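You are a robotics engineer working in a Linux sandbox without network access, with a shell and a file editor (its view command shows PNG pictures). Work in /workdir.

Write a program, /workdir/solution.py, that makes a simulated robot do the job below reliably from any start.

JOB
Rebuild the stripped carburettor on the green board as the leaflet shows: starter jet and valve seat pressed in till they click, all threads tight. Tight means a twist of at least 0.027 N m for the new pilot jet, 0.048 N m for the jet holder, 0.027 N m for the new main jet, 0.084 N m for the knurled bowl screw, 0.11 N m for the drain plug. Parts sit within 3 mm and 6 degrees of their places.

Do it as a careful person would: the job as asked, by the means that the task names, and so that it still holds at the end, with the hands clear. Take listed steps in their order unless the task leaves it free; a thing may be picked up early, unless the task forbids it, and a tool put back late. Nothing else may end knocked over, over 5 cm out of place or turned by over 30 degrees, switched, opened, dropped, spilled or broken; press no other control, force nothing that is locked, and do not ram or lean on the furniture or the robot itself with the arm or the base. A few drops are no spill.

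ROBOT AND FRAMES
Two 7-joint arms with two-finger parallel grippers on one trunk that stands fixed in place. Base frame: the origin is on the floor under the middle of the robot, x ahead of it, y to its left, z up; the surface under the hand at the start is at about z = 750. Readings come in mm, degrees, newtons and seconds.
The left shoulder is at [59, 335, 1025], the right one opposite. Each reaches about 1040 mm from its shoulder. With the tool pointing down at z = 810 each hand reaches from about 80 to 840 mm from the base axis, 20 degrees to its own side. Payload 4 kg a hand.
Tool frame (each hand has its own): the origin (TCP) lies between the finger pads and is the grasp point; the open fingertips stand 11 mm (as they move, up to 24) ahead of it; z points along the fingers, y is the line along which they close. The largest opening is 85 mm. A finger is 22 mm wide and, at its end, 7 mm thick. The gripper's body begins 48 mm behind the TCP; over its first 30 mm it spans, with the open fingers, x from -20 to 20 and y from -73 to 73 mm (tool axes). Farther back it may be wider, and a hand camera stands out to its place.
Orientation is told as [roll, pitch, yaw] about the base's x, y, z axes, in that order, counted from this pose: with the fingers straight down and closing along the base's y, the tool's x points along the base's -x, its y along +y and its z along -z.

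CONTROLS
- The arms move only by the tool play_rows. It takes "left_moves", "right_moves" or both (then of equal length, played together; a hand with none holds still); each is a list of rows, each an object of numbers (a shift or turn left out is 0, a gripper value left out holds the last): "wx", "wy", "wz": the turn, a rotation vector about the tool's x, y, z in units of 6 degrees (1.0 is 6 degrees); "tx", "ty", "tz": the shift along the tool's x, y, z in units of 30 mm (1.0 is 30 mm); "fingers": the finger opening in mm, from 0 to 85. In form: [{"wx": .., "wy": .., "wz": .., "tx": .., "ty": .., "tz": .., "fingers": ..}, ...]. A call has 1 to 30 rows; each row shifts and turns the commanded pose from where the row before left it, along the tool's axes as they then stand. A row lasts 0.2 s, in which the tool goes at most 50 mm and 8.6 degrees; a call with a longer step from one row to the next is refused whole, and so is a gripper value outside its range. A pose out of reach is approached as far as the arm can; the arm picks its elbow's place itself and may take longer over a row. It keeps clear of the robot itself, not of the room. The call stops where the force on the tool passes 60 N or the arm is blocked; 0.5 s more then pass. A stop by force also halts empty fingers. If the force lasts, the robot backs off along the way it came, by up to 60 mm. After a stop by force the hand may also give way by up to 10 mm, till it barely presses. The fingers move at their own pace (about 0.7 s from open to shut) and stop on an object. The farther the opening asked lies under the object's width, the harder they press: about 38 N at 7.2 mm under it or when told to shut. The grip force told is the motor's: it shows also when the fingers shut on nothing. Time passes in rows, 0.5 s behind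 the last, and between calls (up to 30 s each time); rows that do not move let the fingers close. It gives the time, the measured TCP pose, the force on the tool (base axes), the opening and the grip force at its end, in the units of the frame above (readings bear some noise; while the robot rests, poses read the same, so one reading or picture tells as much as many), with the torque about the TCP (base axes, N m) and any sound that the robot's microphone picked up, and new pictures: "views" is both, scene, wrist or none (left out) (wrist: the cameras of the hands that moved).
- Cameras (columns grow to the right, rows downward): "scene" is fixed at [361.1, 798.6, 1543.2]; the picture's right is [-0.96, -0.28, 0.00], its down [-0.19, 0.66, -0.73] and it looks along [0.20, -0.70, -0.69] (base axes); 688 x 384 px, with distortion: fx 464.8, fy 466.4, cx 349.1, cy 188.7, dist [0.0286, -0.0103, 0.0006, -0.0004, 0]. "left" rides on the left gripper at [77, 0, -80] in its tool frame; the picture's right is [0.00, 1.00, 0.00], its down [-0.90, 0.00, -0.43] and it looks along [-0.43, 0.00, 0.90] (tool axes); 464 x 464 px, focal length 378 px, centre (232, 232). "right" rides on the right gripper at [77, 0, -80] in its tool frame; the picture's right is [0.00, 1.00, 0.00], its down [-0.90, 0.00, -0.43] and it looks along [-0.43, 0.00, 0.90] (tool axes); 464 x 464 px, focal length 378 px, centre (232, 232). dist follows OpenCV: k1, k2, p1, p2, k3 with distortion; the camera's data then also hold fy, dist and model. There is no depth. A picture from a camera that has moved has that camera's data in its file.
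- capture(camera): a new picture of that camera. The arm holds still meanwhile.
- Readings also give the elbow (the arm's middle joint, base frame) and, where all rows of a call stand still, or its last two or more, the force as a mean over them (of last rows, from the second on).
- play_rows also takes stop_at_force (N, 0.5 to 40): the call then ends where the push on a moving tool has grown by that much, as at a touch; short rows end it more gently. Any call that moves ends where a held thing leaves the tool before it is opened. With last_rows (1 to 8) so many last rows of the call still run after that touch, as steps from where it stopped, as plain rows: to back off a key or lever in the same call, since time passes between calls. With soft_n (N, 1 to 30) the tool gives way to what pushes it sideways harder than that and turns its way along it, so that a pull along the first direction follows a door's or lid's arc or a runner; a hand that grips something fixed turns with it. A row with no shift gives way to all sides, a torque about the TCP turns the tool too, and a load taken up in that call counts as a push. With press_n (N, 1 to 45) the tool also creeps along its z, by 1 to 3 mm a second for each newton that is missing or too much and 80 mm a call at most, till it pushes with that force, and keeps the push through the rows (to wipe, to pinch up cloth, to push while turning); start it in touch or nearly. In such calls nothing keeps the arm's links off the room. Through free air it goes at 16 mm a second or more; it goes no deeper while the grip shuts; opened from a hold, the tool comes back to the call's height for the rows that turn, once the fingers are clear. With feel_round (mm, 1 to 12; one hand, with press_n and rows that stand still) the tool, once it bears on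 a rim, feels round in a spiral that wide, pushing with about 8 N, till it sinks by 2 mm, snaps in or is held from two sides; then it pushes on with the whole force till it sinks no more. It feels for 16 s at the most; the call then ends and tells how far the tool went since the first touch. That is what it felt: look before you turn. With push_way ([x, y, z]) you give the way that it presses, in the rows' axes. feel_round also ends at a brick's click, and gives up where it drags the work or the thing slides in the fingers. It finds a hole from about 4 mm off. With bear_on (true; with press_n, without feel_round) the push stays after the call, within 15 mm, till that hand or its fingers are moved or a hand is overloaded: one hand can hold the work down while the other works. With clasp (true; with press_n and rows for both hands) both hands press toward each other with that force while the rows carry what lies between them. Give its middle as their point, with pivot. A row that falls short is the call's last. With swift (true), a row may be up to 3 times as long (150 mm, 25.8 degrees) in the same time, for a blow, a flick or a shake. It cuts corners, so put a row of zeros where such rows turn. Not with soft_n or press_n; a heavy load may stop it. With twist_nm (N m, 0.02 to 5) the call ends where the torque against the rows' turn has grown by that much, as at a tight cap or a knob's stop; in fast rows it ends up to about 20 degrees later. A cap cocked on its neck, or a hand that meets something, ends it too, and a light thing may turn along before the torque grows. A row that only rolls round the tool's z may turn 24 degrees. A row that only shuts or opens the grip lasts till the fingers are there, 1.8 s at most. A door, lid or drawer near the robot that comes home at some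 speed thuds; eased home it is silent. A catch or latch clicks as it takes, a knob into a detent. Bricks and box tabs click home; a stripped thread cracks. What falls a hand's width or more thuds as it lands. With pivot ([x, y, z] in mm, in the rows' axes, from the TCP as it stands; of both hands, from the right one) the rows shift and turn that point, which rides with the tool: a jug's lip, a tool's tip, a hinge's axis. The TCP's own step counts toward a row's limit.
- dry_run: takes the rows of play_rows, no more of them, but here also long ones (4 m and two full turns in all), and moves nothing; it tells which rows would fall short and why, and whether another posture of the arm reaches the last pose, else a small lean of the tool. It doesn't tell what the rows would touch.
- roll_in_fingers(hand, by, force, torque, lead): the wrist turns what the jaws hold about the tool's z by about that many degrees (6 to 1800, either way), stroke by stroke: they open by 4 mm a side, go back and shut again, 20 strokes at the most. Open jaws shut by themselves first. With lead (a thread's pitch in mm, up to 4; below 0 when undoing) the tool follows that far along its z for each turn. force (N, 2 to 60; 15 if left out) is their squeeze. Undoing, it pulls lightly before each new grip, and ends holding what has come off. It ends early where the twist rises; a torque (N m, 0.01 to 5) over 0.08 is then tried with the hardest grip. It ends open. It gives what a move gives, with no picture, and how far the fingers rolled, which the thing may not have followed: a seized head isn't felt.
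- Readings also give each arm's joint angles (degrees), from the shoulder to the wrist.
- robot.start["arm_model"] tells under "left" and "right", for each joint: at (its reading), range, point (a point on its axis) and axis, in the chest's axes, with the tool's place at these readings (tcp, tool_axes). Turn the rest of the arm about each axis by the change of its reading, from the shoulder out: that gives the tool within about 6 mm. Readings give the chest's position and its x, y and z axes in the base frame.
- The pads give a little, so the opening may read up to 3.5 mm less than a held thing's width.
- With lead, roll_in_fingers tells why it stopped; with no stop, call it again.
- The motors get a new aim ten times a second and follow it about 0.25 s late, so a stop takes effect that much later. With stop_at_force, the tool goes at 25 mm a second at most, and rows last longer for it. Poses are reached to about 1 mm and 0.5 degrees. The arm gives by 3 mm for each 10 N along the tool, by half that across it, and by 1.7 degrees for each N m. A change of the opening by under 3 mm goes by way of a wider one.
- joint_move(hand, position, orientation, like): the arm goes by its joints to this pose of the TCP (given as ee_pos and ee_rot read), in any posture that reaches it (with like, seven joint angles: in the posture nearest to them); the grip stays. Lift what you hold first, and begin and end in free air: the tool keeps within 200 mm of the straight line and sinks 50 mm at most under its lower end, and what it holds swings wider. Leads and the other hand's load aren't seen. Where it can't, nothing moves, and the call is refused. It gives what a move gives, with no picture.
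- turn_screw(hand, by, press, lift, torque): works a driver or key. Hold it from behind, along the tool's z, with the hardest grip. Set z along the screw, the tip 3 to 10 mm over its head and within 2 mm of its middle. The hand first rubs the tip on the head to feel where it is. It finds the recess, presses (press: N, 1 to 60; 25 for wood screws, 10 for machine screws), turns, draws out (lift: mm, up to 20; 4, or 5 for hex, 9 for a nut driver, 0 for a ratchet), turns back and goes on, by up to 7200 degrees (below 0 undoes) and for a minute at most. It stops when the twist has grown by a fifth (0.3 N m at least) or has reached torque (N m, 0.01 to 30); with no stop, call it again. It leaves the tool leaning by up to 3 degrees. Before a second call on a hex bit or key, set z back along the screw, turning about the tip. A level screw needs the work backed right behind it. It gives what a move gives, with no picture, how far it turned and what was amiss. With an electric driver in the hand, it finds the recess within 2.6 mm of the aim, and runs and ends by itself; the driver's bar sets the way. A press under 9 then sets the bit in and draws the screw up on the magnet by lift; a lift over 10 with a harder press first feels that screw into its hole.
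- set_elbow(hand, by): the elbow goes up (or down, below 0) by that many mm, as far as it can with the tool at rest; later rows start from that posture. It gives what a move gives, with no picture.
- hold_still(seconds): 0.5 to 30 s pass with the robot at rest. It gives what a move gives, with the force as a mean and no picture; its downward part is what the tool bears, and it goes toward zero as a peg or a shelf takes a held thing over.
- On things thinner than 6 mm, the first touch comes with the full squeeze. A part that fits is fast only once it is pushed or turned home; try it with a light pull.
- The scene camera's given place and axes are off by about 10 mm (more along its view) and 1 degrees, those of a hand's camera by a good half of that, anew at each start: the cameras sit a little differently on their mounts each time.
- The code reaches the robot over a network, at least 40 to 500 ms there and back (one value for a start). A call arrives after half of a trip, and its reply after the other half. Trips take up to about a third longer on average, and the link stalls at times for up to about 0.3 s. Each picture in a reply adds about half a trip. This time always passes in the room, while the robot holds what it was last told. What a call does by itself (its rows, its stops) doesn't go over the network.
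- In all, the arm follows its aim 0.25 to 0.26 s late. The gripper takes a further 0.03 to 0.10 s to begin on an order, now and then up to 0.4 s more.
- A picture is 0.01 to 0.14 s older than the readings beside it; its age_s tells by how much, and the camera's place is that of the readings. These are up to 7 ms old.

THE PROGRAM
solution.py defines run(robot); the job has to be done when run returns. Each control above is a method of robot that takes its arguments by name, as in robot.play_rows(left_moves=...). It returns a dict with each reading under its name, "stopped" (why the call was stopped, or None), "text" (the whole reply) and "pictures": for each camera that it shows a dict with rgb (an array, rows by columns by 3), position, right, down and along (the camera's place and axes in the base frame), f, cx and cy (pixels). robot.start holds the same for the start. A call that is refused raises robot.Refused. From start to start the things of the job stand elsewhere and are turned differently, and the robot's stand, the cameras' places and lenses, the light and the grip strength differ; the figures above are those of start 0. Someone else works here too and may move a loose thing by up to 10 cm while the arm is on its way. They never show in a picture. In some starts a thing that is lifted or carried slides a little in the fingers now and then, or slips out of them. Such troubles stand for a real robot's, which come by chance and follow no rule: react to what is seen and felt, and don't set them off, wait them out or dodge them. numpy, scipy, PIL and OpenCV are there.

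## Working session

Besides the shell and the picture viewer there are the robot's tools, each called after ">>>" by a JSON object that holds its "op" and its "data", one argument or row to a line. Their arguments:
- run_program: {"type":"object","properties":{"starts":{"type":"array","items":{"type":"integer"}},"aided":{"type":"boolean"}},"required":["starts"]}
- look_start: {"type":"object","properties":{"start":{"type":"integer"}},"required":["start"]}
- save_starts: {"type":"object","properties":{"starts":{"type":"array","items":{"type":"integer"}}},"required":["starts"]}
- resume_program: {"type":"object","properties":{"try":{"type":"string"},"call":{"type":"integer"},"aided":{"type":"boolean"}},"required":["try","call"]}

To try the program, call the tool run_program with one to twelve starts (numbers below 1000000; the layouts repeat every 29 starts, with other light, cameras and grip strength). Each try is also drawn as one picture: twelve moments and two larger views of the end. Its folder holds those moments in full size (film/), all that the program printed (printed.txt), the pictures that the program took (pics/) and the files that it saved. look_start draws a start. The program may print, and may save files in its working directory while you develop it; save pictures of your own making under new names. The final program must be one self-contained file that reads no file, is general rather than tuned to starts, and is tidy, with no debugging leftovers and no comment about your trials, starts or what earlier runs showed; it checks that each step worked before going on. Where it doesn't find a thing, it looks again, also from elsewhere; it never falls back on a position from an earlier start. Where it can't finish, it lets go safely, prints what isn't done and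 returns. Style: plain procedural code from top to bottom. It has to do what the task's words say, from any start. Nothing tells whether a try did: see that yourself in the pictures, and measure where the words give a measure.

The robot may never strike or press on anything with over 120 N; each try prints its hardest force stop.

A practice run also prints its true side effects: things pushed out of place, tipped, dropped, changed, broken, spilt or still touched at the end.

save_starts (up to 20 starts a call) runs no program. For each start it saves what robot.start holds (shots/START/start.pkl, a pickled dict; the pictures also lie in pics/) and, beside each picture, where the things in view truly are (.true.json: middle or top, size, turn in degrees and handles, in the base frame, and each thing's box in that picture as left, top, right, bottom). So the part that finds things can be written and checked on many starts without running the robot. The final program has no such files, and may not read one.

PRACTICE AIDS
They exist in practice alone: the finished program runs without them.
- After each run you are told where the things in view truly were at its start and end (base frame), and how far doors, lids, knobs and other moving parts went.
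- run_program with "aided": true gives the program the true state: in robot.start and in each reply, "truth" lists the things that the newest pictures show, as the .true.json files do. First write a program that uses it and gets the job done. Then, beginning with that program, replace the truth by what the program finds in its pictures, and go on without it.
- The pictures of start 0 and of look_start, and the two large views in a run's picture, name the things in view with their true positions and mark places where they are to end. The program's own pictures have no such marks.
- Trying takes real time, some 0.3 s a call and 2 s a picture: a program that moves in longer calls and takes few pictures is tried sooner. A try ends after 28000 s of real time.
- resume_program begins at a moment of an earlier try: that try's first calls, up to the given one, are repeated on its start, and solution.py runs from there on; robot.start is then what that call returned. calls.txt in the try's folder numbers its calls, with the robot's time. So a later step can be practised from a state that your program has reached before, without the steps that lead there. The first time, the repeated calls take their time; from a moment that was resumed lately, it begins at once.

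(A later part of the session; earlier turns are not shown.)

```bash
cd /workdir; ls; ls src tools; wc -l src/*; cat mk lg; cat src/10_base.py
```

```text
lg
mk
pics
runs
shots
solution.py
src
start0
tools
v
src:
10_base.py
20_shapes.py
25_models.py
30_vision.py
40_world.py
50_search.py
dev_collect.py
dev_survey.py
dev_util.py
dev_x.py

tools:
cal0.py
data.py
dev.py
geo.py
lib0.py
show.py
truth.py
vw.py
  235 src/10_base.py
  153 src/20_shapes.py
   78 src/25_models.py
  195 src/30_vision.py
   37 src/40_world.py
  252 src/50_search.py
   89 src/dev_collect.py
   38 src/dev_survey.py
  212 src/dev_util.py
   72 src/dev_x.py
 1361 total
#!/bin/sh
cd /workdir && cat src/[0-9]*.py $(for f in "$@"; do echo src/$f.py; done) > solution.py && python3 -c "import solution"
#!/bin/sh
d=$(ls -d /workdir/runs/* | tail -1); [ -n "$1" ] && d=$(ls -d /workdir/runs/$1*)
sed 's/ M \[[^]]*\]//; s/the force on the tool changed by as much as was asked/FORCE/' $d/log.txt | sed "s,| stop: None,,; s, tilt , T,; s, yaw , Y," | cut -c1-600
awk '{n[$1]++; r[$1]+=$2; s[$1]+=$3} END{for(k in n) printf "%s n=%d real=%.0f sim=%.0f; ",k,n[k],r[k],s[k]; print ""}' $d/times.txt; date
"""Rebuild the stripped carburettor as its leaflet shows. Lengths are in mm, angles in degrees."""
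from functools import cache
from itertools import product

import cv2
import numpy as np
from scipy import ndimage
from scipy.spatial import ConvexHull
from scipy.spatial.transform import Rotation

HANDS = ("left", "right")
SIDE = {"left": 1.0, "right": -1.0}
X, Y, Z = np.eye(3)
TOOL_DOWN = np.diag([-1.0, 1.0, -1.0])
CAMERA_PLACE = np.array([77.0, 0.0, -80.0])
CAMERA_AXES = np.array([[0, 1, 0], [-0.9026, 0, -0.4305], [-0.4305, 0, 0.9026]]).T
UPPER_ARM, FOREARM, WRIST_TO_TCP = 420.0, 315.0, 309.5
ARM_REACH = 724.0
BENCH_Z = 750.0
BOARD_Z = 762.0

state = {}


class Trouble(Exception):
    """A step did not work."""


# ---------------------------------------------------------------- geometry

def unit(v):
    return np.asarray(v, float) / np.linalg.norm(v)


def turn(vector):
    """The rotation matrix for a rotation vector in degrees."""
    return Rotation.from_rotvec(np.asarray(vector, float), degrees=True).as_matrix()


def turn_of(matrix):
    return Rotation.from_matrix(matrix).as_rotvec(degrees=True)


def align(a, b):
    """The least rotation that takes direction a to direction b."""
    axis = np.cross(a, b)
    size = np.linalg.norm(axis)
    if size < 1e-9:
        return np.eye(3) if np.dot(a, b) > 0 else turn(180 * unit(np.cross(a, [0.6, 0.8, 0.1])))
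    return turn(axis / size * np.degrees(np.arctan2(size, np.dot(a, b))))


def angle_between(a, b):
    return float(np.degrees(np.arccos(np.clip(np.dot(unit(a), unit(b)), -1, 1))))


def heading(v):
    return float(np.degrees(np.arctan2(v[1], v[0])))


def wrap(angle, period=360.0):
    return (angle + period / 2) % period - period / 2


def frame(position=(0, 0, 0), rotation=np.eye(3)):
    pose = np.eye(4)
    pose[:3, :3], pose[:3, 3] = rotation, position
    return pose


def shifted(pose, shift):
    return frame(pose[:3, 3] + shift, pose[:3, :3])


def turned(pose, vector, point):
    """The pose after a turn about this point."""
    rotation = turn(vector)
    return frame(point + rotation @ (pose[:3, 3] - point), rotation @ pose[:3, :3])


def apply(pose, points):
    return np.asarray(points, float) @ pose[:3, :3].T + pose[:3, 3]


def inverse(pose):
    return frame(-pose[:3, :3].T @ pose[:3, 3], pose[:3, :3].T)


def pointing_down(yaw, lean=0.0):
    """Tool axes at this yaw, leaning about the closing axis (above 0 lifts the camera)."""
    return turn(yaw * Z) @ turn(lean * Y) @ TOOL_DOWN


def yaw_of(pose):
    return heading(pose[:3, 1]) - 90


def fingertip(opening):
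    """How far the fingertips stand ahead of the TCP."""
    return float(np.sqrt(57.15 ** 2 - (opening / 2 - 5.5) ** 2) - 32.7)


# ---------------------------------------------------------------- arms

def call(name, **arguments):
    try:
        reply = getattr(state["robot"], name)(**arguments)
    except state["robot"].Refused as refusal:
        raise Trouble(f"{name} was refused: {refusal}") from refusal
    if "left_ee_pos" in reply:
        state["now"] = reply
    state["heard"] += str(reply.get("heard", ""))
    return reply


def tool(hand):
    now = state["now"]
    axes = Rotation.from_euler("xyz", now[hand + "_ee_rot"], degrees=True).as_matrix() @ TOOL_DOWN
    return frame(now[hand + "_ee_pos"], axes)


def opening(hand):
    return state["now"][hand + "_gripper_width"]


def from_shoulder(hand, pose):
    return apply(pose, -WRIST_TO_TCP * Z) - state["shoulder"][hand]


def stretch(hand, pose):
    return float(np.linalg.norm(from_shoulder(hand, pose)))


def nearest_hand(point):
    return min(HANDS, key=lambda hand: np.linalg.norm(point - state["shoulder"][hand]))


def wrist_turn(hand, pose):
    """The tool's yaw within the wrist's range, 0 to 360: at both ends the camera faces the shoulder."""
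    return (yaw_of(pose) - heading(from_shoulder(hand, pose))) % 360


def present_wrist_turn(hand):
    by_joint = 180 - SIDE[hand] * state["now"][hand + "_joint angles"][6]
    return by_joint + wrap(wrist_turn(hand, tool(hand)) - by_joint)


def wrist_bend(hand, pose):
    """With the elbow up: the angle from the forearm to the tool, and how far that bend is out of the arm's plane."""
    way, span = unit(from_shoulder(hand, pose)), stretch(hand, pose)
    along = (UPPER_ARM ** 2 - FOREARM ** 2 + span ** 2) / (2 * span)
    forearm = (span - along) * way - np.sqrt(max(UPPER_ARM ** 2 - along ** 2, 0)) * unit(Z - way[2] * way)
    return angle_between(forearm, pose[:3, 2]), angle_between(np.cross(forearm, pose[:3, 2]), np.cross(Z, way))


def reachable(hand, pose, spare=0.0):
    if not 290 <= stretch(hand, pose) <= ARM_REACH - spare or abs(wrist_turn(hand, pose) - 180) > 168:
        return False
    bend, twist = wrist_bend(hand, pose)
    return pose[2, 2] < -0.99 or (18 < bend < 108 and twist < 100)


def leaned(hand, pose, point=None):
    """The pose, leaned outward about the point (or the TCP) as far as the arm needs to reach it."""
    point = pose[:3, 3] if point is None else point
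    axis = unit(np.cross(point - state["shoulder"][hand], Z))
    for lean in range(46):
        result = turned(pose, lean * axis, point)
        if stretch(hand, result) <= ARM_REACH - 2:
            break
    return result


def row(shift=(0, 0, 0), rotation=(0, 0, 0), fingers=None):
    values = np.r_[np.asarray(shift) / 30, np.asarray(rotation) / 6]
    result = dict(zip(("tx", "ty", "tz", "wx", "wy", "wz"), map(float, values)))
    if fingers is not None:
        result["fingers"] = float(np.clip(fingers, 0, 85))
    return result


def way_through(hand, poses, step):
    """Poses a row apart along straight lines; the tool turns the way that the wrist's range allows."""
    way, wrist = [tool(hand)], present_wrist_turn(hand)
    for end in poses:
        start = way[-1]
        spin = wrap(yaw_of(end) - yaw_of(start))
        wrist += spin - wrap(heading(from_shoulder(hand, end)) - heading(from_shoulder(hand, start)))
        if abs(spin) >= 5:
            spin, wrist = spin + wrist_turn(hand, end) - wrist, wrist_turn(hand, end)
        lean = turn_of(start[:3, :3].T @ turn(-spin * Z) @ end[:3, :3])
        shift = end[:3, 3] - start[:3, 3]
        count = int(max(np.linalg.norm(shift) / step, (abs(spin) + np.linalg.norm(lean)) / 8.2)) + 1
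        way += [frame(start[:3, 3] + s * shift, turn(s * spin * Z) @ start[:3, :3] @ turn(s * lean))
                for s in np.linspace(0, 1, count + 1)[1:]]
    return way


def play(hand, rows, **options):
    """Play the rows. Returns whether they ended at a touch or twist that the options ask for."""
    for first in range(0, len(rows), 30):
        stopped = call("play_rows", **{hand + "_moves": rows[first:first + 30]}, **options)["stopped"]
        if stopped and not options:
            raise Trouble(stopped)
        if stopped:
            return True
    return False


def move(hand, *poses, step=45.0, fingers=None, **options):
    way = way_through(hand, poses, step)
    steps = [inverse(a) @ b for a, b in zip(way, way[1:])]
    return play(hand, [row(s[:3, 3], turn_of(s[:3, :3]), fingers) for s in steps], **options)


def settle(hand, goal, tolerance=0.5):
    """Correct the tool's pose till it is at the goal."""
    for _ in range(4):
        miss = inverse(goal) @ tool(hand)
        if np.linalg.norm(miss[:3, 3]) < tolerance and np.linalg.norm(turn_of(miss[:3, :3])) < tolerance:
            return
        move(hand, goal)
    if np.linalg.norm(tool(hand)[:3, 3] - goal[:3, 3]) > tolerance + 2:
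        raise Trouble("the arm does not reach its goal")


def set_fingers(hand, gap):
    play(hand, [row(fingers=gap), row()])


def begin(robot):
    chest = np.array(robot.start["chest position"])
    state.update(robot=robot, now=robot.start, heard="", busy=None, held=None, fitted={}, guesses=[], empty=[],
                 reserved=[], offsets={hand: [] for hand in HANDS}, mount={hand: np.zeros(6) for hand in HANDS},
                 shoulder={hand: chest + [59.0, 335.0 * SIDE[hand], 0.0] for hand in HANDS})
```

```bash
cd /workdir; cat src/20_shapes.py src/25_models.py
```

```text
# ---------------------------------------------------------------- shapes
# A shape is a set of convex solids, with points along every edge that a picture can show.

def ring(diameter, x=0.0, y=0.0, sides=24):
    a = np.arange(sides) * 2 * np.pi / sides
    return np.c_[x + diameter / 2 * np.cos(a), y + diameter / 2 * np.sin(a)]


def hexagon(across_flats):
    return ring(across_flats / np.cos(np.pi / 6), sides=6)


def rectangle(x0, x1, y0, y1, radius=0.0):
    corners = [(x1 - radius, y1 - radius), (x0 + radius, y1 - radius),
               (x0 + radius, y0 + radius), (x1 - radius, y0 + radius)]
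    if not radius:
        return np.array(corners, float)
    return np.array([(x + radius * np.cos(a), y + radius * np.sin(a)) for i, (x, y) in enumerate(corners)
                     for a in (i + np.linspace(0, 1, 4)) * np.pi / 2])


def convex(planes, corners):
    middle = (corners.min(0) + corners.max(0)) / 2
    return {"planes": planes, "corners": corners, "ball": np.r_[middle, np.linalg.norm(corners - middle, axis=1).max()]}


def edge(a, b, normal_1, normal_2, sharp, spacing):
    """Rows of: point, tangent, the normals of both faces, sharpness, length stood for."""
    length = np.linalg.norm(b - a)
    count = int(np.ceil(length / spacing))
    points = a + (np.arange(count)[:, None] + 0.5) / count * (b - a)
    return np.c_[points, np.tile(np.r_[(b - a) / length, normal_1, normal_2, sharp, length / count], (count, 1))]


def mark(outline, z, normal=Z, spacing=2.0):
    """A closed line on a flat face, such as the mouth of a hole."""
    corners = np.c_[outline, np.full(len(outline), z)]
    lines = [edge(a, b, normal, normal, 1, spacing) for a, b in zip(corners, np.roll(corners, -1, 0))]
    return {"edges": np.vstack(lines), "solids": []}


def prism(outline, z0, z1, spacing=1.5, sharp=True):
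    low = np.c_[outline, np.full(len(outline), z0)]
    ahead, rise = np.roll(low, -1, 0), (z1 - z0) * Z
    normals = np.array([unit(np.cross(b - a, Z)) for a, b in zip(low, ahead)])
    lines = []
    for a, b, normal, before in zip(low, ahead, normals, np.roll(normals, 1, 0)):
        lines += [edge(a, b, normal, -Z, sharp, spacing), edge(a + rise, b + rise, normal, Z, sharp, spacing),
                  edge(a, a + rise, normal, before, sharp and normal @ before < 0.4, spacing)]
    planes = np.vstack([np.c_[normals, (normals * low).sum(1)], [0, 0, 1, z1], [0, 0, -1, -z0]])
    return {"edges": np.vstack(lines), "solids": [convex(planes, np.vstack([low, low + rise]))]}


def box(x0, x1, y0, y1, z0, z1, spacing=3.0):
    return prism(rectangle(x0, x1, min(y0, y1), max(y0, y1)), z0, z1, spacing)


def rounded_box(x0, x1, y0, y1, z0, z1, radius):
    """A box with rounded edges, of which pictures show only the outline."""
    low, high = np.array([x0, min(y0, y1), z0]) + radius, np.array([x1, max(y0, y1), z1]) - radius
    eighth = [unit(v) for v in ((1, 0, 0), (0, 1, 0), (0, 0, 1), (1, 1, 0), (1, 0, 1), (0, 1, 1), (1, 1, 1))]
    corners = np.array([np.where(np.array(signs) > 0, high, low) + radius * v * signs
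                        for signs in product((-1, 1), repeat=3) for v in eighth])
    hull = ConvexHull(corners)
    normals = hull.equations[:, :3]
    lines = [edge(*corners[np.delete(face, k)], normals[i], normals[j], 0, 2.0)
             for i, face in enumerate(hull.simplices) for k, j in enumerate(hull.neighbors[i])
             if i < j and normals[i] @ normals[j] < 0.9999]
    planes = np.unique(np.round(hull.equations * [1, 1, 1, -1], 5), axis=0)
    return {"edges": np.vstack(lines), "solids": [convex(planes, corners)]}


def joined(*shapes):
    return {"edges": np.vstack([s["edges"] for s in shapes]), "solids": [b for s in shapes for b in s["solids"]]}


def unlined(shape):
    """The shape as something that only hides and obstructs."""
    return {"edges": shape["edges"][:0], "solids": shape["solids"]}


def solids_at(shape, pose):
    solids = []
    for solid in shape["solids"]:
        normals = solid["planes"][:, :3] @ pose[:3, :3].T
        planes = np.c_[normals, solid["planes"][:, 3] + normals @ pose[:3, 3]]
        solids.append(convex(planes, apply(pose, solid["corners"])))
    return solids


def placed(shape, pose):
    edges = shape["edges"].copy()
    edges[:, :3] = apply(pose, edges[:, :3])
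    edges[:, 3:12] = (edges[:, 3:12].reshape(-1, 3) @ pose[:3, :3].T).reshape(-1, 9)
    return {"edges": edges, "solids": solids_at(shape, pose)}


def near_line(solids, start, end, distance):
    """Those solids that may come within this distance of the line."""
    balls, way = np.array([solid["ball"] for solid in solids]).reshape(-1, 4), end - start
    along = np.clip((balls[:, :3] - start) @ way / (way @ way + 1e-9), 0, 1)
    apart = np.linalg.norm(balls[:, :3] - start - along[:, None] * way, axis=1) - balls[:, 3]
    return [solids[i] for i in np.nonzero(apart < distance)[0]]


def hidden(points, eye, solids, margin=-0.2):
    """Which points have a solid between themselves and the eye."""
    result = np.zeros(len(points), bool)
    if not len(points) or not solids:
        return result
    middle = points.mean(0)
    for solid in near_line(solids, middle, eye, np.linalg.norm(points - middle, axis=1).max() + abs(margin)):
        normals, offsets = solid["planes"][:, :3], solid["planes"][:, 3:] + margin
        outside = normals @ points.T - offsets
        rate = (normals @ eye)[:, None] - offsets - outside + 1e-9
        crossing = -outside / rate
        result |= np.where(rate < 0, crossing, 0).max(0).clip(0) < np.where(rate > 0, crossing, 1).min(0).clip(None, 1)
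    return result


def finger_blocks(gap):
    """The fingers and their links in the tool frame, at this opening: x, y and z ranges."""
    tip, half = fingertip(gap), gap / 2
    return [block for s in (-1, 1) for block in (
        (-11, 11, s * half, s * (half + 7), tip - 38, tip - 2.8),
        (-8.5, 8.5, s * half, s * (half + 7), tip - 4, tip),
        (-8, 8, s * half, s * (half + 13), tip - 40, tip - 11),
        (-19.5, 19.5, s * half, s * (half + 16), -50, tip - 38),
        (-14, 14, s * half, s * (half * 0.75 + 42), -50, tip - 44))]


def block_solid(x0, x1, y0, y1, z0, z1):
    low, high = np.array([x0, min(y0, y1), z0], float), np.array([x1, max(y0, y1), z1], float)
    corners = np.array([[x, y, z] for x in (x0, x1) for y in (y0, y1) for z in (z0, z1)], float)
    return convex(np.r_[np.c_[np.eye(3), high], np.c_[-np.eye(3), -low]], corners)


def blocks(*ranges):
    """Boxes that only hide and obstruct."""
    return {"edges": np.zeros((0, 14)), "solids": [block_solid(*r) for r in ranges]}


Z_TO_X = frame(rotation=turn(90 * Y))
FINGER_STRIP = placed(mark(rectangle(0, 34.35, -2.63, 2.63), 0.0, spacing=1.0), Z_TO_X)


def turned_part(*sections, bore=0.0):
    """A part made of (outline, top) sections stacked from its foot, with a hole in its top."""
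    tops = [0.0] + [top for _, top in sections]
    pieces = [prism(outline, z0, z1, 0.8) for (outline, z1), z0 in zip(sections, tops)]
    return joined(*pieces, *([mark(ring(bore), tops[-1], spacing=0.8)] if bore else []))


# ---------------------------------------------------------------- the carburettor and its parts
# The body's frame lies under its stand, x toward the intake. A part's frame lies at its foot.

DECK = 103.2
BARREL_Z = 76.5


def boss(x, y, diameter, bottom, top, bore):
    return joined(prism(ring(diameter, x, y), bottom, top), mark(ring(bore, x, y), top, spacing=1.5))


def tube(diameter, x0, x1):
    return placed(prism(ring(diameter), x0, x1, 3.0), shifted(Z_TO_X, BARREL_Z * Z))


STAND = box(-60, 60, -55, 55, 0, 11.5, 6)
BODY = joined(
    boss(5, 0, 15, DECK, DECK + 16, 7.4), boss(-15, 0, 14, DECK, DECK + 10, 8.8),
    boss(22, 0, 9, DECK, DECK + 8, 5), boss(-22, -19, 9, DECK, DECK + 8, 5),
    *[boss(s * 46.3, 0, 10.2, 95, DECK + 1.7, 5) for s in (-1, 1)],
    *[box(-8, 26, s * 14.2, s * 17.9, DECK, DECK + 5) for s in (-1, 1)],
    *[box(-34.5, -25.5, s * 7.5, s * 10.5, DECK, 129) for s in (-1, 1)],
    mark(rectangle(-34.6, 34.6, -23.6, 23.6, 4), DECK + 5, spacing=3),
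    prism(rectangle(-42.1, 42.1, -31, 31, 9), DECK - 6, DECK, 3.0),
    tube(33.3, 53.3, 67.3), tube(40.4, 50.3, 53.3), tube(44.7, -54.2, -40), STAND,
    unlined(tube(34, -40, 50)), unlined(prism(ring(46), 10, 70)))

SHAPES = {
    "starter jet": turned_part((ring(4), 6.5), (ring(6), 21), bore=2.3),
    "pilot jet": turned_part((ring(4.4), 6), (ring(7.2), 15.4)),
    "valve seat": turned_part((ring(8.6), 4.5), (ring(11), 14), bore=5.5),
    "jet holder": turned_part((ring(5.8), 7), (hexagon(10), 19), bore=4.5),
    "main jet": turned_part((ring(3.9), 4.5), (hexagon(8), 12), bore=2),
    "float needle": turned_part((ring(3.5), 3), (ring(4.9), 14), (ring(2.4), 16)),
    "jet baffle": turned_part((ring(17.4), 13), bore=12.5),
    "drain plug": turned_part((ring(9), 6.5), (ring(16.5), 8), (hexagon(13.7), 18)),
    **dict.fromkeys(("first screw", "second screw"), turned_part((ring(4), 48), (ring(12.7), 59))),
    "copper washer": turned_part((ring(17), 2), bore=10.8),
    "twin float": joined(
        *[rounded_box(-11, 30.7, s * 10, s * 22.5, 0, 21.2, 4) for s in (-1, 1)],
        box(-15.85, -7.7, -16.2, 16.2, 21.6, 22.4, 1.0), box(-30.5, -15.85, -6.6, 6.6, 21.6, 22.4, 1.0),
        placed(prism(ring(2.8, sides=12), -12.1, 12.1, 1.0, False), frame((-28.9, 0, 23.4), turn(90 * X)))),
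    "gasket": joined(
        mark(rectangle(-41, 41, -29.75, 29.75, 8), 2), mark(rectangle(-37, 37, -26, 26, 4), 2),
        blocks(*[(-37, 37, s * 26, s * 29.75, 0, 2) for s in (-1, 1)], (37, 41, -26, 26, 0, 2), (-41, -37, -26, 26, 0, 2))),
    "float bowl": joined(
        prism(rectangle(-40.2, 40.2, -29.2, 29.2, 7.75), 0, 36.3, 3), boss(0, 0, 23.1, 39, 46.4, 19.4),
        mark(rectangle(-37.65, 37.65, -26.65, 26.65, 6), 39, spacing=3), blocks((-36, 36, -25, 25, 36, 39)),
        *[boss(s * 46.5, 0, 10, 0, 38, 5.5) for s in (-1, 1)]),
    "intake collar": joined(prism(ring(49.5, sides=36), -7, 7), mark(ring(37, sides=36), 7),
                            mark(ring(37, sides=36), -7, -Z)),
}

# The board's frame lies in the middle of its top, x away from the robot.
SLAB = box(-125, 125, -300, 300, -12, 0, 6)
RACKS = joined(
    box(-70.3, -49.7, 101, 263.5, 0, 7, 4), box(10, 30.2, 191.2, 263.5, 0, 6, 4), box(75.2, 95.2, -281, -208.2, 0, 48, 4),
    box(3, 27, -281.8, -254, 0, 8, 4), box(2, 28, -226, -218, 0, 9, 4),
    blocks((-55, -47, -261, -228, 0, 4), (-93, -85, -261, -228, 0, 4), (38, 93, -104, -98.5, 0, 9), (38, 93, -181.5, -175.5, 0, 9)))
BOARD = joined(SLAB, RACKS)
SURROUNDINGS = joined(
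    blocks((-174, 600, -1200, 1200, -60, -12), (142, 600, -420, 160, -12, 35), (55, 400, -1000, -425, -12, 150)),
    unlined(placed(prism(np.array([(140, -12), (340, -12), (340, 262)]), -590, -150, 500), frame(rotation=turn(90 * X)))))
LYING = turn(-90 * Y)
RACKED = {
    "gasket": frame((65, -140, 9), turn(90 * Z)), "copper washer": frame((15, -222, 9)),
    "first screw": frame((85, -222, 2)), "second screw": frame((85, -267, 2)),
    "intake collar": frame((-69, -245, 25), turn(90 * Z) @ LYING)}
SYMMETRY = {"jet holder": 60, "main jet": 60, "drain plug": 60, "twin float": 360, "float bowl": 180, "gasket": 180}
LARGE = ("float bowl", "twin float")
BRASS = ("starter jet", "pilot jet", "valve seat", "jet holder", "main jet")
# How a loose part stands out in the survey: at which heights, how wide, how far off its middle, among how many spots.
SIGHTING = {"float bowl": ((34, 40, 46), 18, 12, 14), "twin float": ((8, 14, 20), 40, 30, 14),
            **dict.fromkeys(("jet baffle", "drain plug"), ((8, 13, 18), 22, 8, 35)),
            **dict.fromkeys(BRASS, ((4, 8, 12), 10, 5, 30)),
            "float needle": ((4, 8, 12), 10, 4, 100)}
```

```bash
cd /workdir; cat src/30_vision.py src/40_world.py
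```

```text
# ---------------------------------------------------------------- pictures and edge fitting

def look(hand):
    return make_view(call("capture", camera=hand)["pictures"][hand], hand, tool(hand), opening(hand))


def make_view(picture, hand, measured, gap):
    """A hand's picture. The hand's pose comes from the camera's, less its steady offsets from the tool's reading."""
    nominal = frame(CAMERA_PLACE, Rotation.from_matrix(CAMERA_AXES).as_matrix())
    axes = Rotation.from_matrix(np.c_[picture["right"], picture["down"], picture["along"]]).as_matrix()
    hand_pose = frame(picture["position"], axes) @ inverse(nominal)
    state["offsets"][hand].append(np.c_[hand_pose[:3, :3], np.eye(3), hand_pose[:3, 3] - measured[:3, 3]])
    terms, offsets = np.hsplit(np.vstack(state["offsets"][hand]), [6])
    steady = np.linalg.solve(terms.T @ terms + np.diag([0.01] * 3 + [0.1, 0.1, 2]), terms.T @ offsets[:, 0])
    hand_pose = shifted(hand_pose, -terms[-3:] @ steady)
    rgb = picture["rgb"].astype(np.float32) / 255
    return {"hand": hand, "gap": gap, "nominal": hand_pose @ nominal, "tool": hand_pose, "f": picture["f"],
            "centre": np.array([picture["cx"], picture["cy"]]) - 0.5, "rgb": rgb,
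            "smooth": cv2.GaussianBlur(np.sqrt(rgb), (0, 0), 0.6),
            "gripper": solids_at(blocks(*finger_blocks(gap)), hand_pose)}


def camera(view, mount=None):
    mount = state["mount"][view["hand"]] if mount is None else mount
    if view.get("mount") is not mount:
        view.update(mount=mount, eye=view["nominal"] @ frame(mount[:3], turn(mount[3:])))
    return view["eye"]


def project(view, points, eye=None):
    eye = camera(view) if eye is None else eye
    local = (np.asarray(points, float) - eye[:3, 3]) @ eye[:3, :3]
    return view["centre"] + view["f"] * local[..., :2] / np.maximum(local[..., 2:], 1.0)


def sight(view, pixels):
    """The eye and the directions in which it sees these pixels."""
    eye, flat = camera(view), (np.asarray(pixels, float) - view["centre"]) / view["f"]
    return eye[:3, 3], np.concatenate([flat, np.ones_like(flat[..., :1])], -1) @ eye[:3, :3].T


def on_level(view, pixels, z):
    eye, rays = sight(view, pixels)
    return eye + rays * (z - eye[2]) / rays[..., 2:]


def in_picture(view, pixels, margin=3):
    return ((pixels > margin) & (pixels < np.array(view["rgb"].shape[1::-1]) - 1 - margin)).all(-1)


def sample(image, pixels):
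    pixels = pixels.astype(np.float32)
    return cv2.remap(image, pixels[..., 0], pixels[..., 1], cv2.INTER_CUBIC, borderMode=cv2.BORDER_REPLICATE)


def shown_edges(view, shape, pose, others=(), most=1200):
    """The shape's edge points that this view should show, in the shape's frame."""
    eye = camera(view)[:3, 3]
    local_eye, edges = apply(inverse(pose), eye), shape["edges"]
    toward = local_eye - edges[:, :3]
    first, second = (toward * edges[:, 6:9]).sum(1) > 0, (toward * edges[:, 9:12]).sum(1) > 0
    edges = edges[(first != second) | (first & second & (edges[:, 12] > 0))]
    every = len(edges) // most + 1
    edges = edges[::every] * ([1] * 13 + [every])
    edges = edges[~hidden(edges[:, :3], local_eye, shape["solids"])]
    points = apply(pose, edges[:, :3])
    blocked = hidden(points, eye, others) | hidden(points, eye, view["gripper"] if shape["solids"] else (), 0.3)
    return edges[~blocked & in_picture(view, project(view, points))]


def find_edges(view, edges, pose, reach):
    """Search across each projected edge for a step in colour: its place, normal and strength."""
    pixels = project(view, apply(pose, edges[:, :3]))
    along = project(view, apply(pose, edges[:, :3] + 0.1 * edges[:, 3:6])) - pixels
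    normals = along[:, ::-1] * [1, -1] / (np.linalg.norm(along, axis=1, keepdims=True) + 1e-9)
    offsets = np.arange(-reach - 1, reach + 1.01, 0.25)
    profile = sample(view["smooth"], pixels[:, None] + offsets[:, None] * normals[:, None])
    slope, offsets = np.linalg.norm(profile[:, 4:] - profile[:, :-4], axis=2), offsets[3:-3]
    before, here, after = slope[:, :-2], slope[:, 1:-1], slope[:, 2:]
    merit = ((here >= before) & (here > after)) * np.sqrt(here) * np.exp(-0.5 * (offsets / reach) ** 2)
    best = np.arange(len(edges)), merit.argmax(1)
    bend = np.minimum(before[best] - 2 * here[best] + after[best], -1e-6)
    offset = offsets[best[1]] + np.clip(0.125 * (before[best] - after[best]) / bend, -0.25, 0.25)
    strength = np.clip(here[best] / 0.06 - 0.15, 0, 1) * (merit[best] > 0)
    return pixels + offset[:, None] * normals, normals, strength


def fit_edges(sights, guess, spread, reaches, others=()):
    """Adjust parameters till the shapes' edges lie on those in the pictures.

    sights(parameters) lists (view, camera pose, shape, shape's pose); spread says how far each parameter
    may be off. Returns the parameters and the share of the edges' length that was matched.
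    """
    guess, spread = np.array(guess, float), np.array(spread, float)
    values = guess.copy()
    for reach in reaches:
        found = []
        for view, eye, shape, pose in sights(values):
            view = dict(view, mount=state["mount"][view["hand"]], eye=eye)
            edges = shown_edges(view, shape, pose, others)
            found.append((edges, *find_edges(view, edges, pose, reach)) if len(edges) else None)
        if not any(found):
            return values, 0.0

        def misses(parameters):
            return np.concatenate([((project(view, apply(pose, f[0][:, :3]), eye) - f[1]) * f[2]).sum(1)
                                   for (view, eye, _, pose), f in zip(sights(parameters), found) if f])

        length = np.concatenate([f[0][:, 13] for f in found if f])
        strength = np.concatenate([f[3] for f in found if f])
        miss = misses(values)
        slopes = np.array([(misses(values + change) - miss) / 0.01 for change in 0.01 * np.eye(len(values))]).T
        change = np.zeros(len(values))
        for _ in range(4):
            weights = np.sqrt(length) * strength / (1 + ((miss + slopes @ change) / (reach / 3)) ** 2)
            change = np.linalg.solve(slopes.T * weights @ slopes + np.diag(spread ** -2),
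                                     (guess - values) * spread ** -2 - slopes.T @ (weights * miss))
        values, miss = values + change, miss + slopes @ change
    return values, float((length * strength * np.exp(-(miss / 0.9) ** 2)).sum() / length.sum())


def nudged(pose, change):
    return frame(pose[:3, 3] + change[:3], turn(change[3:6]) @ pose[:3, :3])


def fit_pose(views, shape, pose, spread, reaches=(5, 3, 2, 1.5), others=()):
    """Refine a shape's pose; spread is how far it may be off along and about the base's axes."""
    def sights(change):
        moved = nudged(pose, change)
        return [(view, eye, shape, moved) for view, eye in zip(views, eyes)]

    eyes = [camera(view) for view in views]
    change, match = fit_edges(sights, np.zeros(6), spread, reaches, others)
    return nudged(pose, change), match


def finger_sights(view, mount, gap):
    """The pale strips on the fingers' flanks, whose place on the hand is known."""
    return [(view, camera(view, mount), FINGER_STRIP,
             view["tool"] @ frame((11.0, s * (gap / 2 + 4.27), fingertip(gap) - 2.8))) for s in (-1, 1)]


def mount_from_fingers(views):
    """How the camera sits on its mount, from the strips on the fingers: a wide search, then a fit."""
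    across, deep = np.arange(-16, 16.1, 1.0), np.arange(-22, 22.1, 2.0)
    shifts = np.stack(np.meshgrid(across, across, deep), -1).reshape(-1, 3)
    edges = FINGER_STRIP["edges"][::3]
    outward = 1.2 * np.cross(edges[:, 3:6], edges[:, 6:9])
    score = np.zeros(len(shifts))
    for view in views:
        grey = view["smooth"].mean(2)
        for _, eye, _, pose in finger_sights(view, np.zeros(6), view["gap"]):
            inner, outer = (sample(grey, project(view, apply(pose, edges[:, :3] + s * outward)
                                                 - (shifts @ eye[:3, :3].T)[:, None], eye)) for s in (-1, 1))
            score += np.clip(inner - outer, -0.08, 0.08).sum(1)

    def sights(values):
        return [s for view, slack in zip(views, values[6:]) for s in finger_sights(view, values[:6], view["gap"] + slack)]

    guess = np.r_[shifts[score.argmax()], np.zeros(3 + len(views))]
    values, match = fit_edges(sights, guess, [3] * 3 + [0.6] * 3 + [0.25] * len(views), (7, 5, 3, 2, 1.5, 1.5))
    return values[:6], match


def edge_field(view, blur):
    """At each pixel the direction of the edge there, as a doubled angle, and how clear it is."""
    if ("field", blur) not in view:
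        image = cv2.GaussianBlur(view["smooth"], (0, 0), 0.1 + blur / 3)
        du, dv = (cv2.Scharr(image, -1, *order) / 32 for order in ((1, 0), (0, 1)))
        field = np.dstack([(du * du - dv * dv).sum(2), 2 * (du * dv).sum(2)])
        field /= (du * du + dv * dv).sum(2, keepdims=True) + 0.025 ** 2
        view["field", blur] = cv2.GaussianBlur(field, (0, 0), blur)
    return view["field", blur]


def slide_pose(views, shape, pose, radius, step, blur, others=(), most=120):
    """Slide the pose level to where the shape's edges agree best with the pictures. Returns it and its merit."""
    span = np.arange(-(radius // step), radius // step + 1) * step
    shifts = np.stack(np.meshgrid(span, span, [0]), -1).reshape(-1, 3)
    shifts = shifts[np.linalg.norm(shifts, axis=1) <= radius]
    total, weight = np.zeros(len(shifts)), 0.0
    for view in views:
        edges, eye = shown_edges(view, shape, pose, others, most), camera(view)
        if len(edges):
            points = apply(pose, edges[:, :3])
            du, dv = (project(view, apply(pose, edges[:, :3] + edges[:, 3:6] * edges[:, 13:])) - project(view, points)).T
            length = np.hypot(du, dv) + 1e-9
            x, y, z = (np.float32((points - eye[:3, 3]) @ axis) + np.float32(shifts @ axis)[:, None] for axis in eye[:3, :3].T)
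            u, v = (np.float32(view["f"]) * a / z + np.float32(c) for a, c in zip((x, y), view["centre"]))
            field = cv2.remap(edge_field(view, blur), u, v, cv2.INTER_LINEAR).reshape(len(shifts), -1)
            total += field @ np.float32(np.c_[dv * dv - du * du, -2 * du * dv] / length[:, None]).ravel()
            weight += length.sum()
    return shifted(pose, shifts[total.argmax()]), float(total.max() / (weight + 10))


# ---------------------------------------------------------------- room for the gripper

def gripper_blocks(gap):
    """The whole hand in the tool frame: fingers, body, wrist, camera and its housing."""
    return finger_blocks(gap) + [(-20, 20, -73, 73, -78, -48), (-46, 46, -46, 46, -300, -78),
                                 (60, 100, -20, 20, -112, -70), (0, 78, -46, 46, -190, -150)]


def separation(solid, others):
    """How far a convex solid stands from the nearest of the others, at the least; below 0 they overlap."""
    def beyond(a, b):
        return ((b["corners"] @ a["planes"][:, :3].T).min(0) - a["planes"][:, 3]).max()

    return min((max(beyond(solid, other), beyond(other, solid)) for other in others), default=np.inf)


def clearance(pose, gap, solids):
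    """How far the hand stands from the nearest of the solids, at the least."""
    corners = np.array([block_solid(*block)["corners"] for block in gripper_blocks(gap)])
    low, high, placed_corners = corners.min(1), corners.max(1), apply(pose, corners)
    to_tool, least = inverse(pose), np.inf
    for solid in solids:
        local = apply(to_tool, solid["corners"])
        apart = np.maximum(local.min(0) - high, low - local.max(0)).max(1)
        if apart.min() < least:
            planes = solid["planes"]
            apart = np.maximum(apart, ((placed_corners @ planes[:, :3].T).min(1) - planes[:, 3]).max(1))
            least = min(least, apart.min())
    return float(least)


def aimed(hand, point, yaw, distance, lean=0.0):
    """The tool pose from which the hand's camera looks at the point."""
    axes = pointing_down(yaw, lean)
    return leaned(hand, frame(point - axes @ (CAMERA_PLACE + distance * CAMERA_AXES[:, 2]), axes), point)
```

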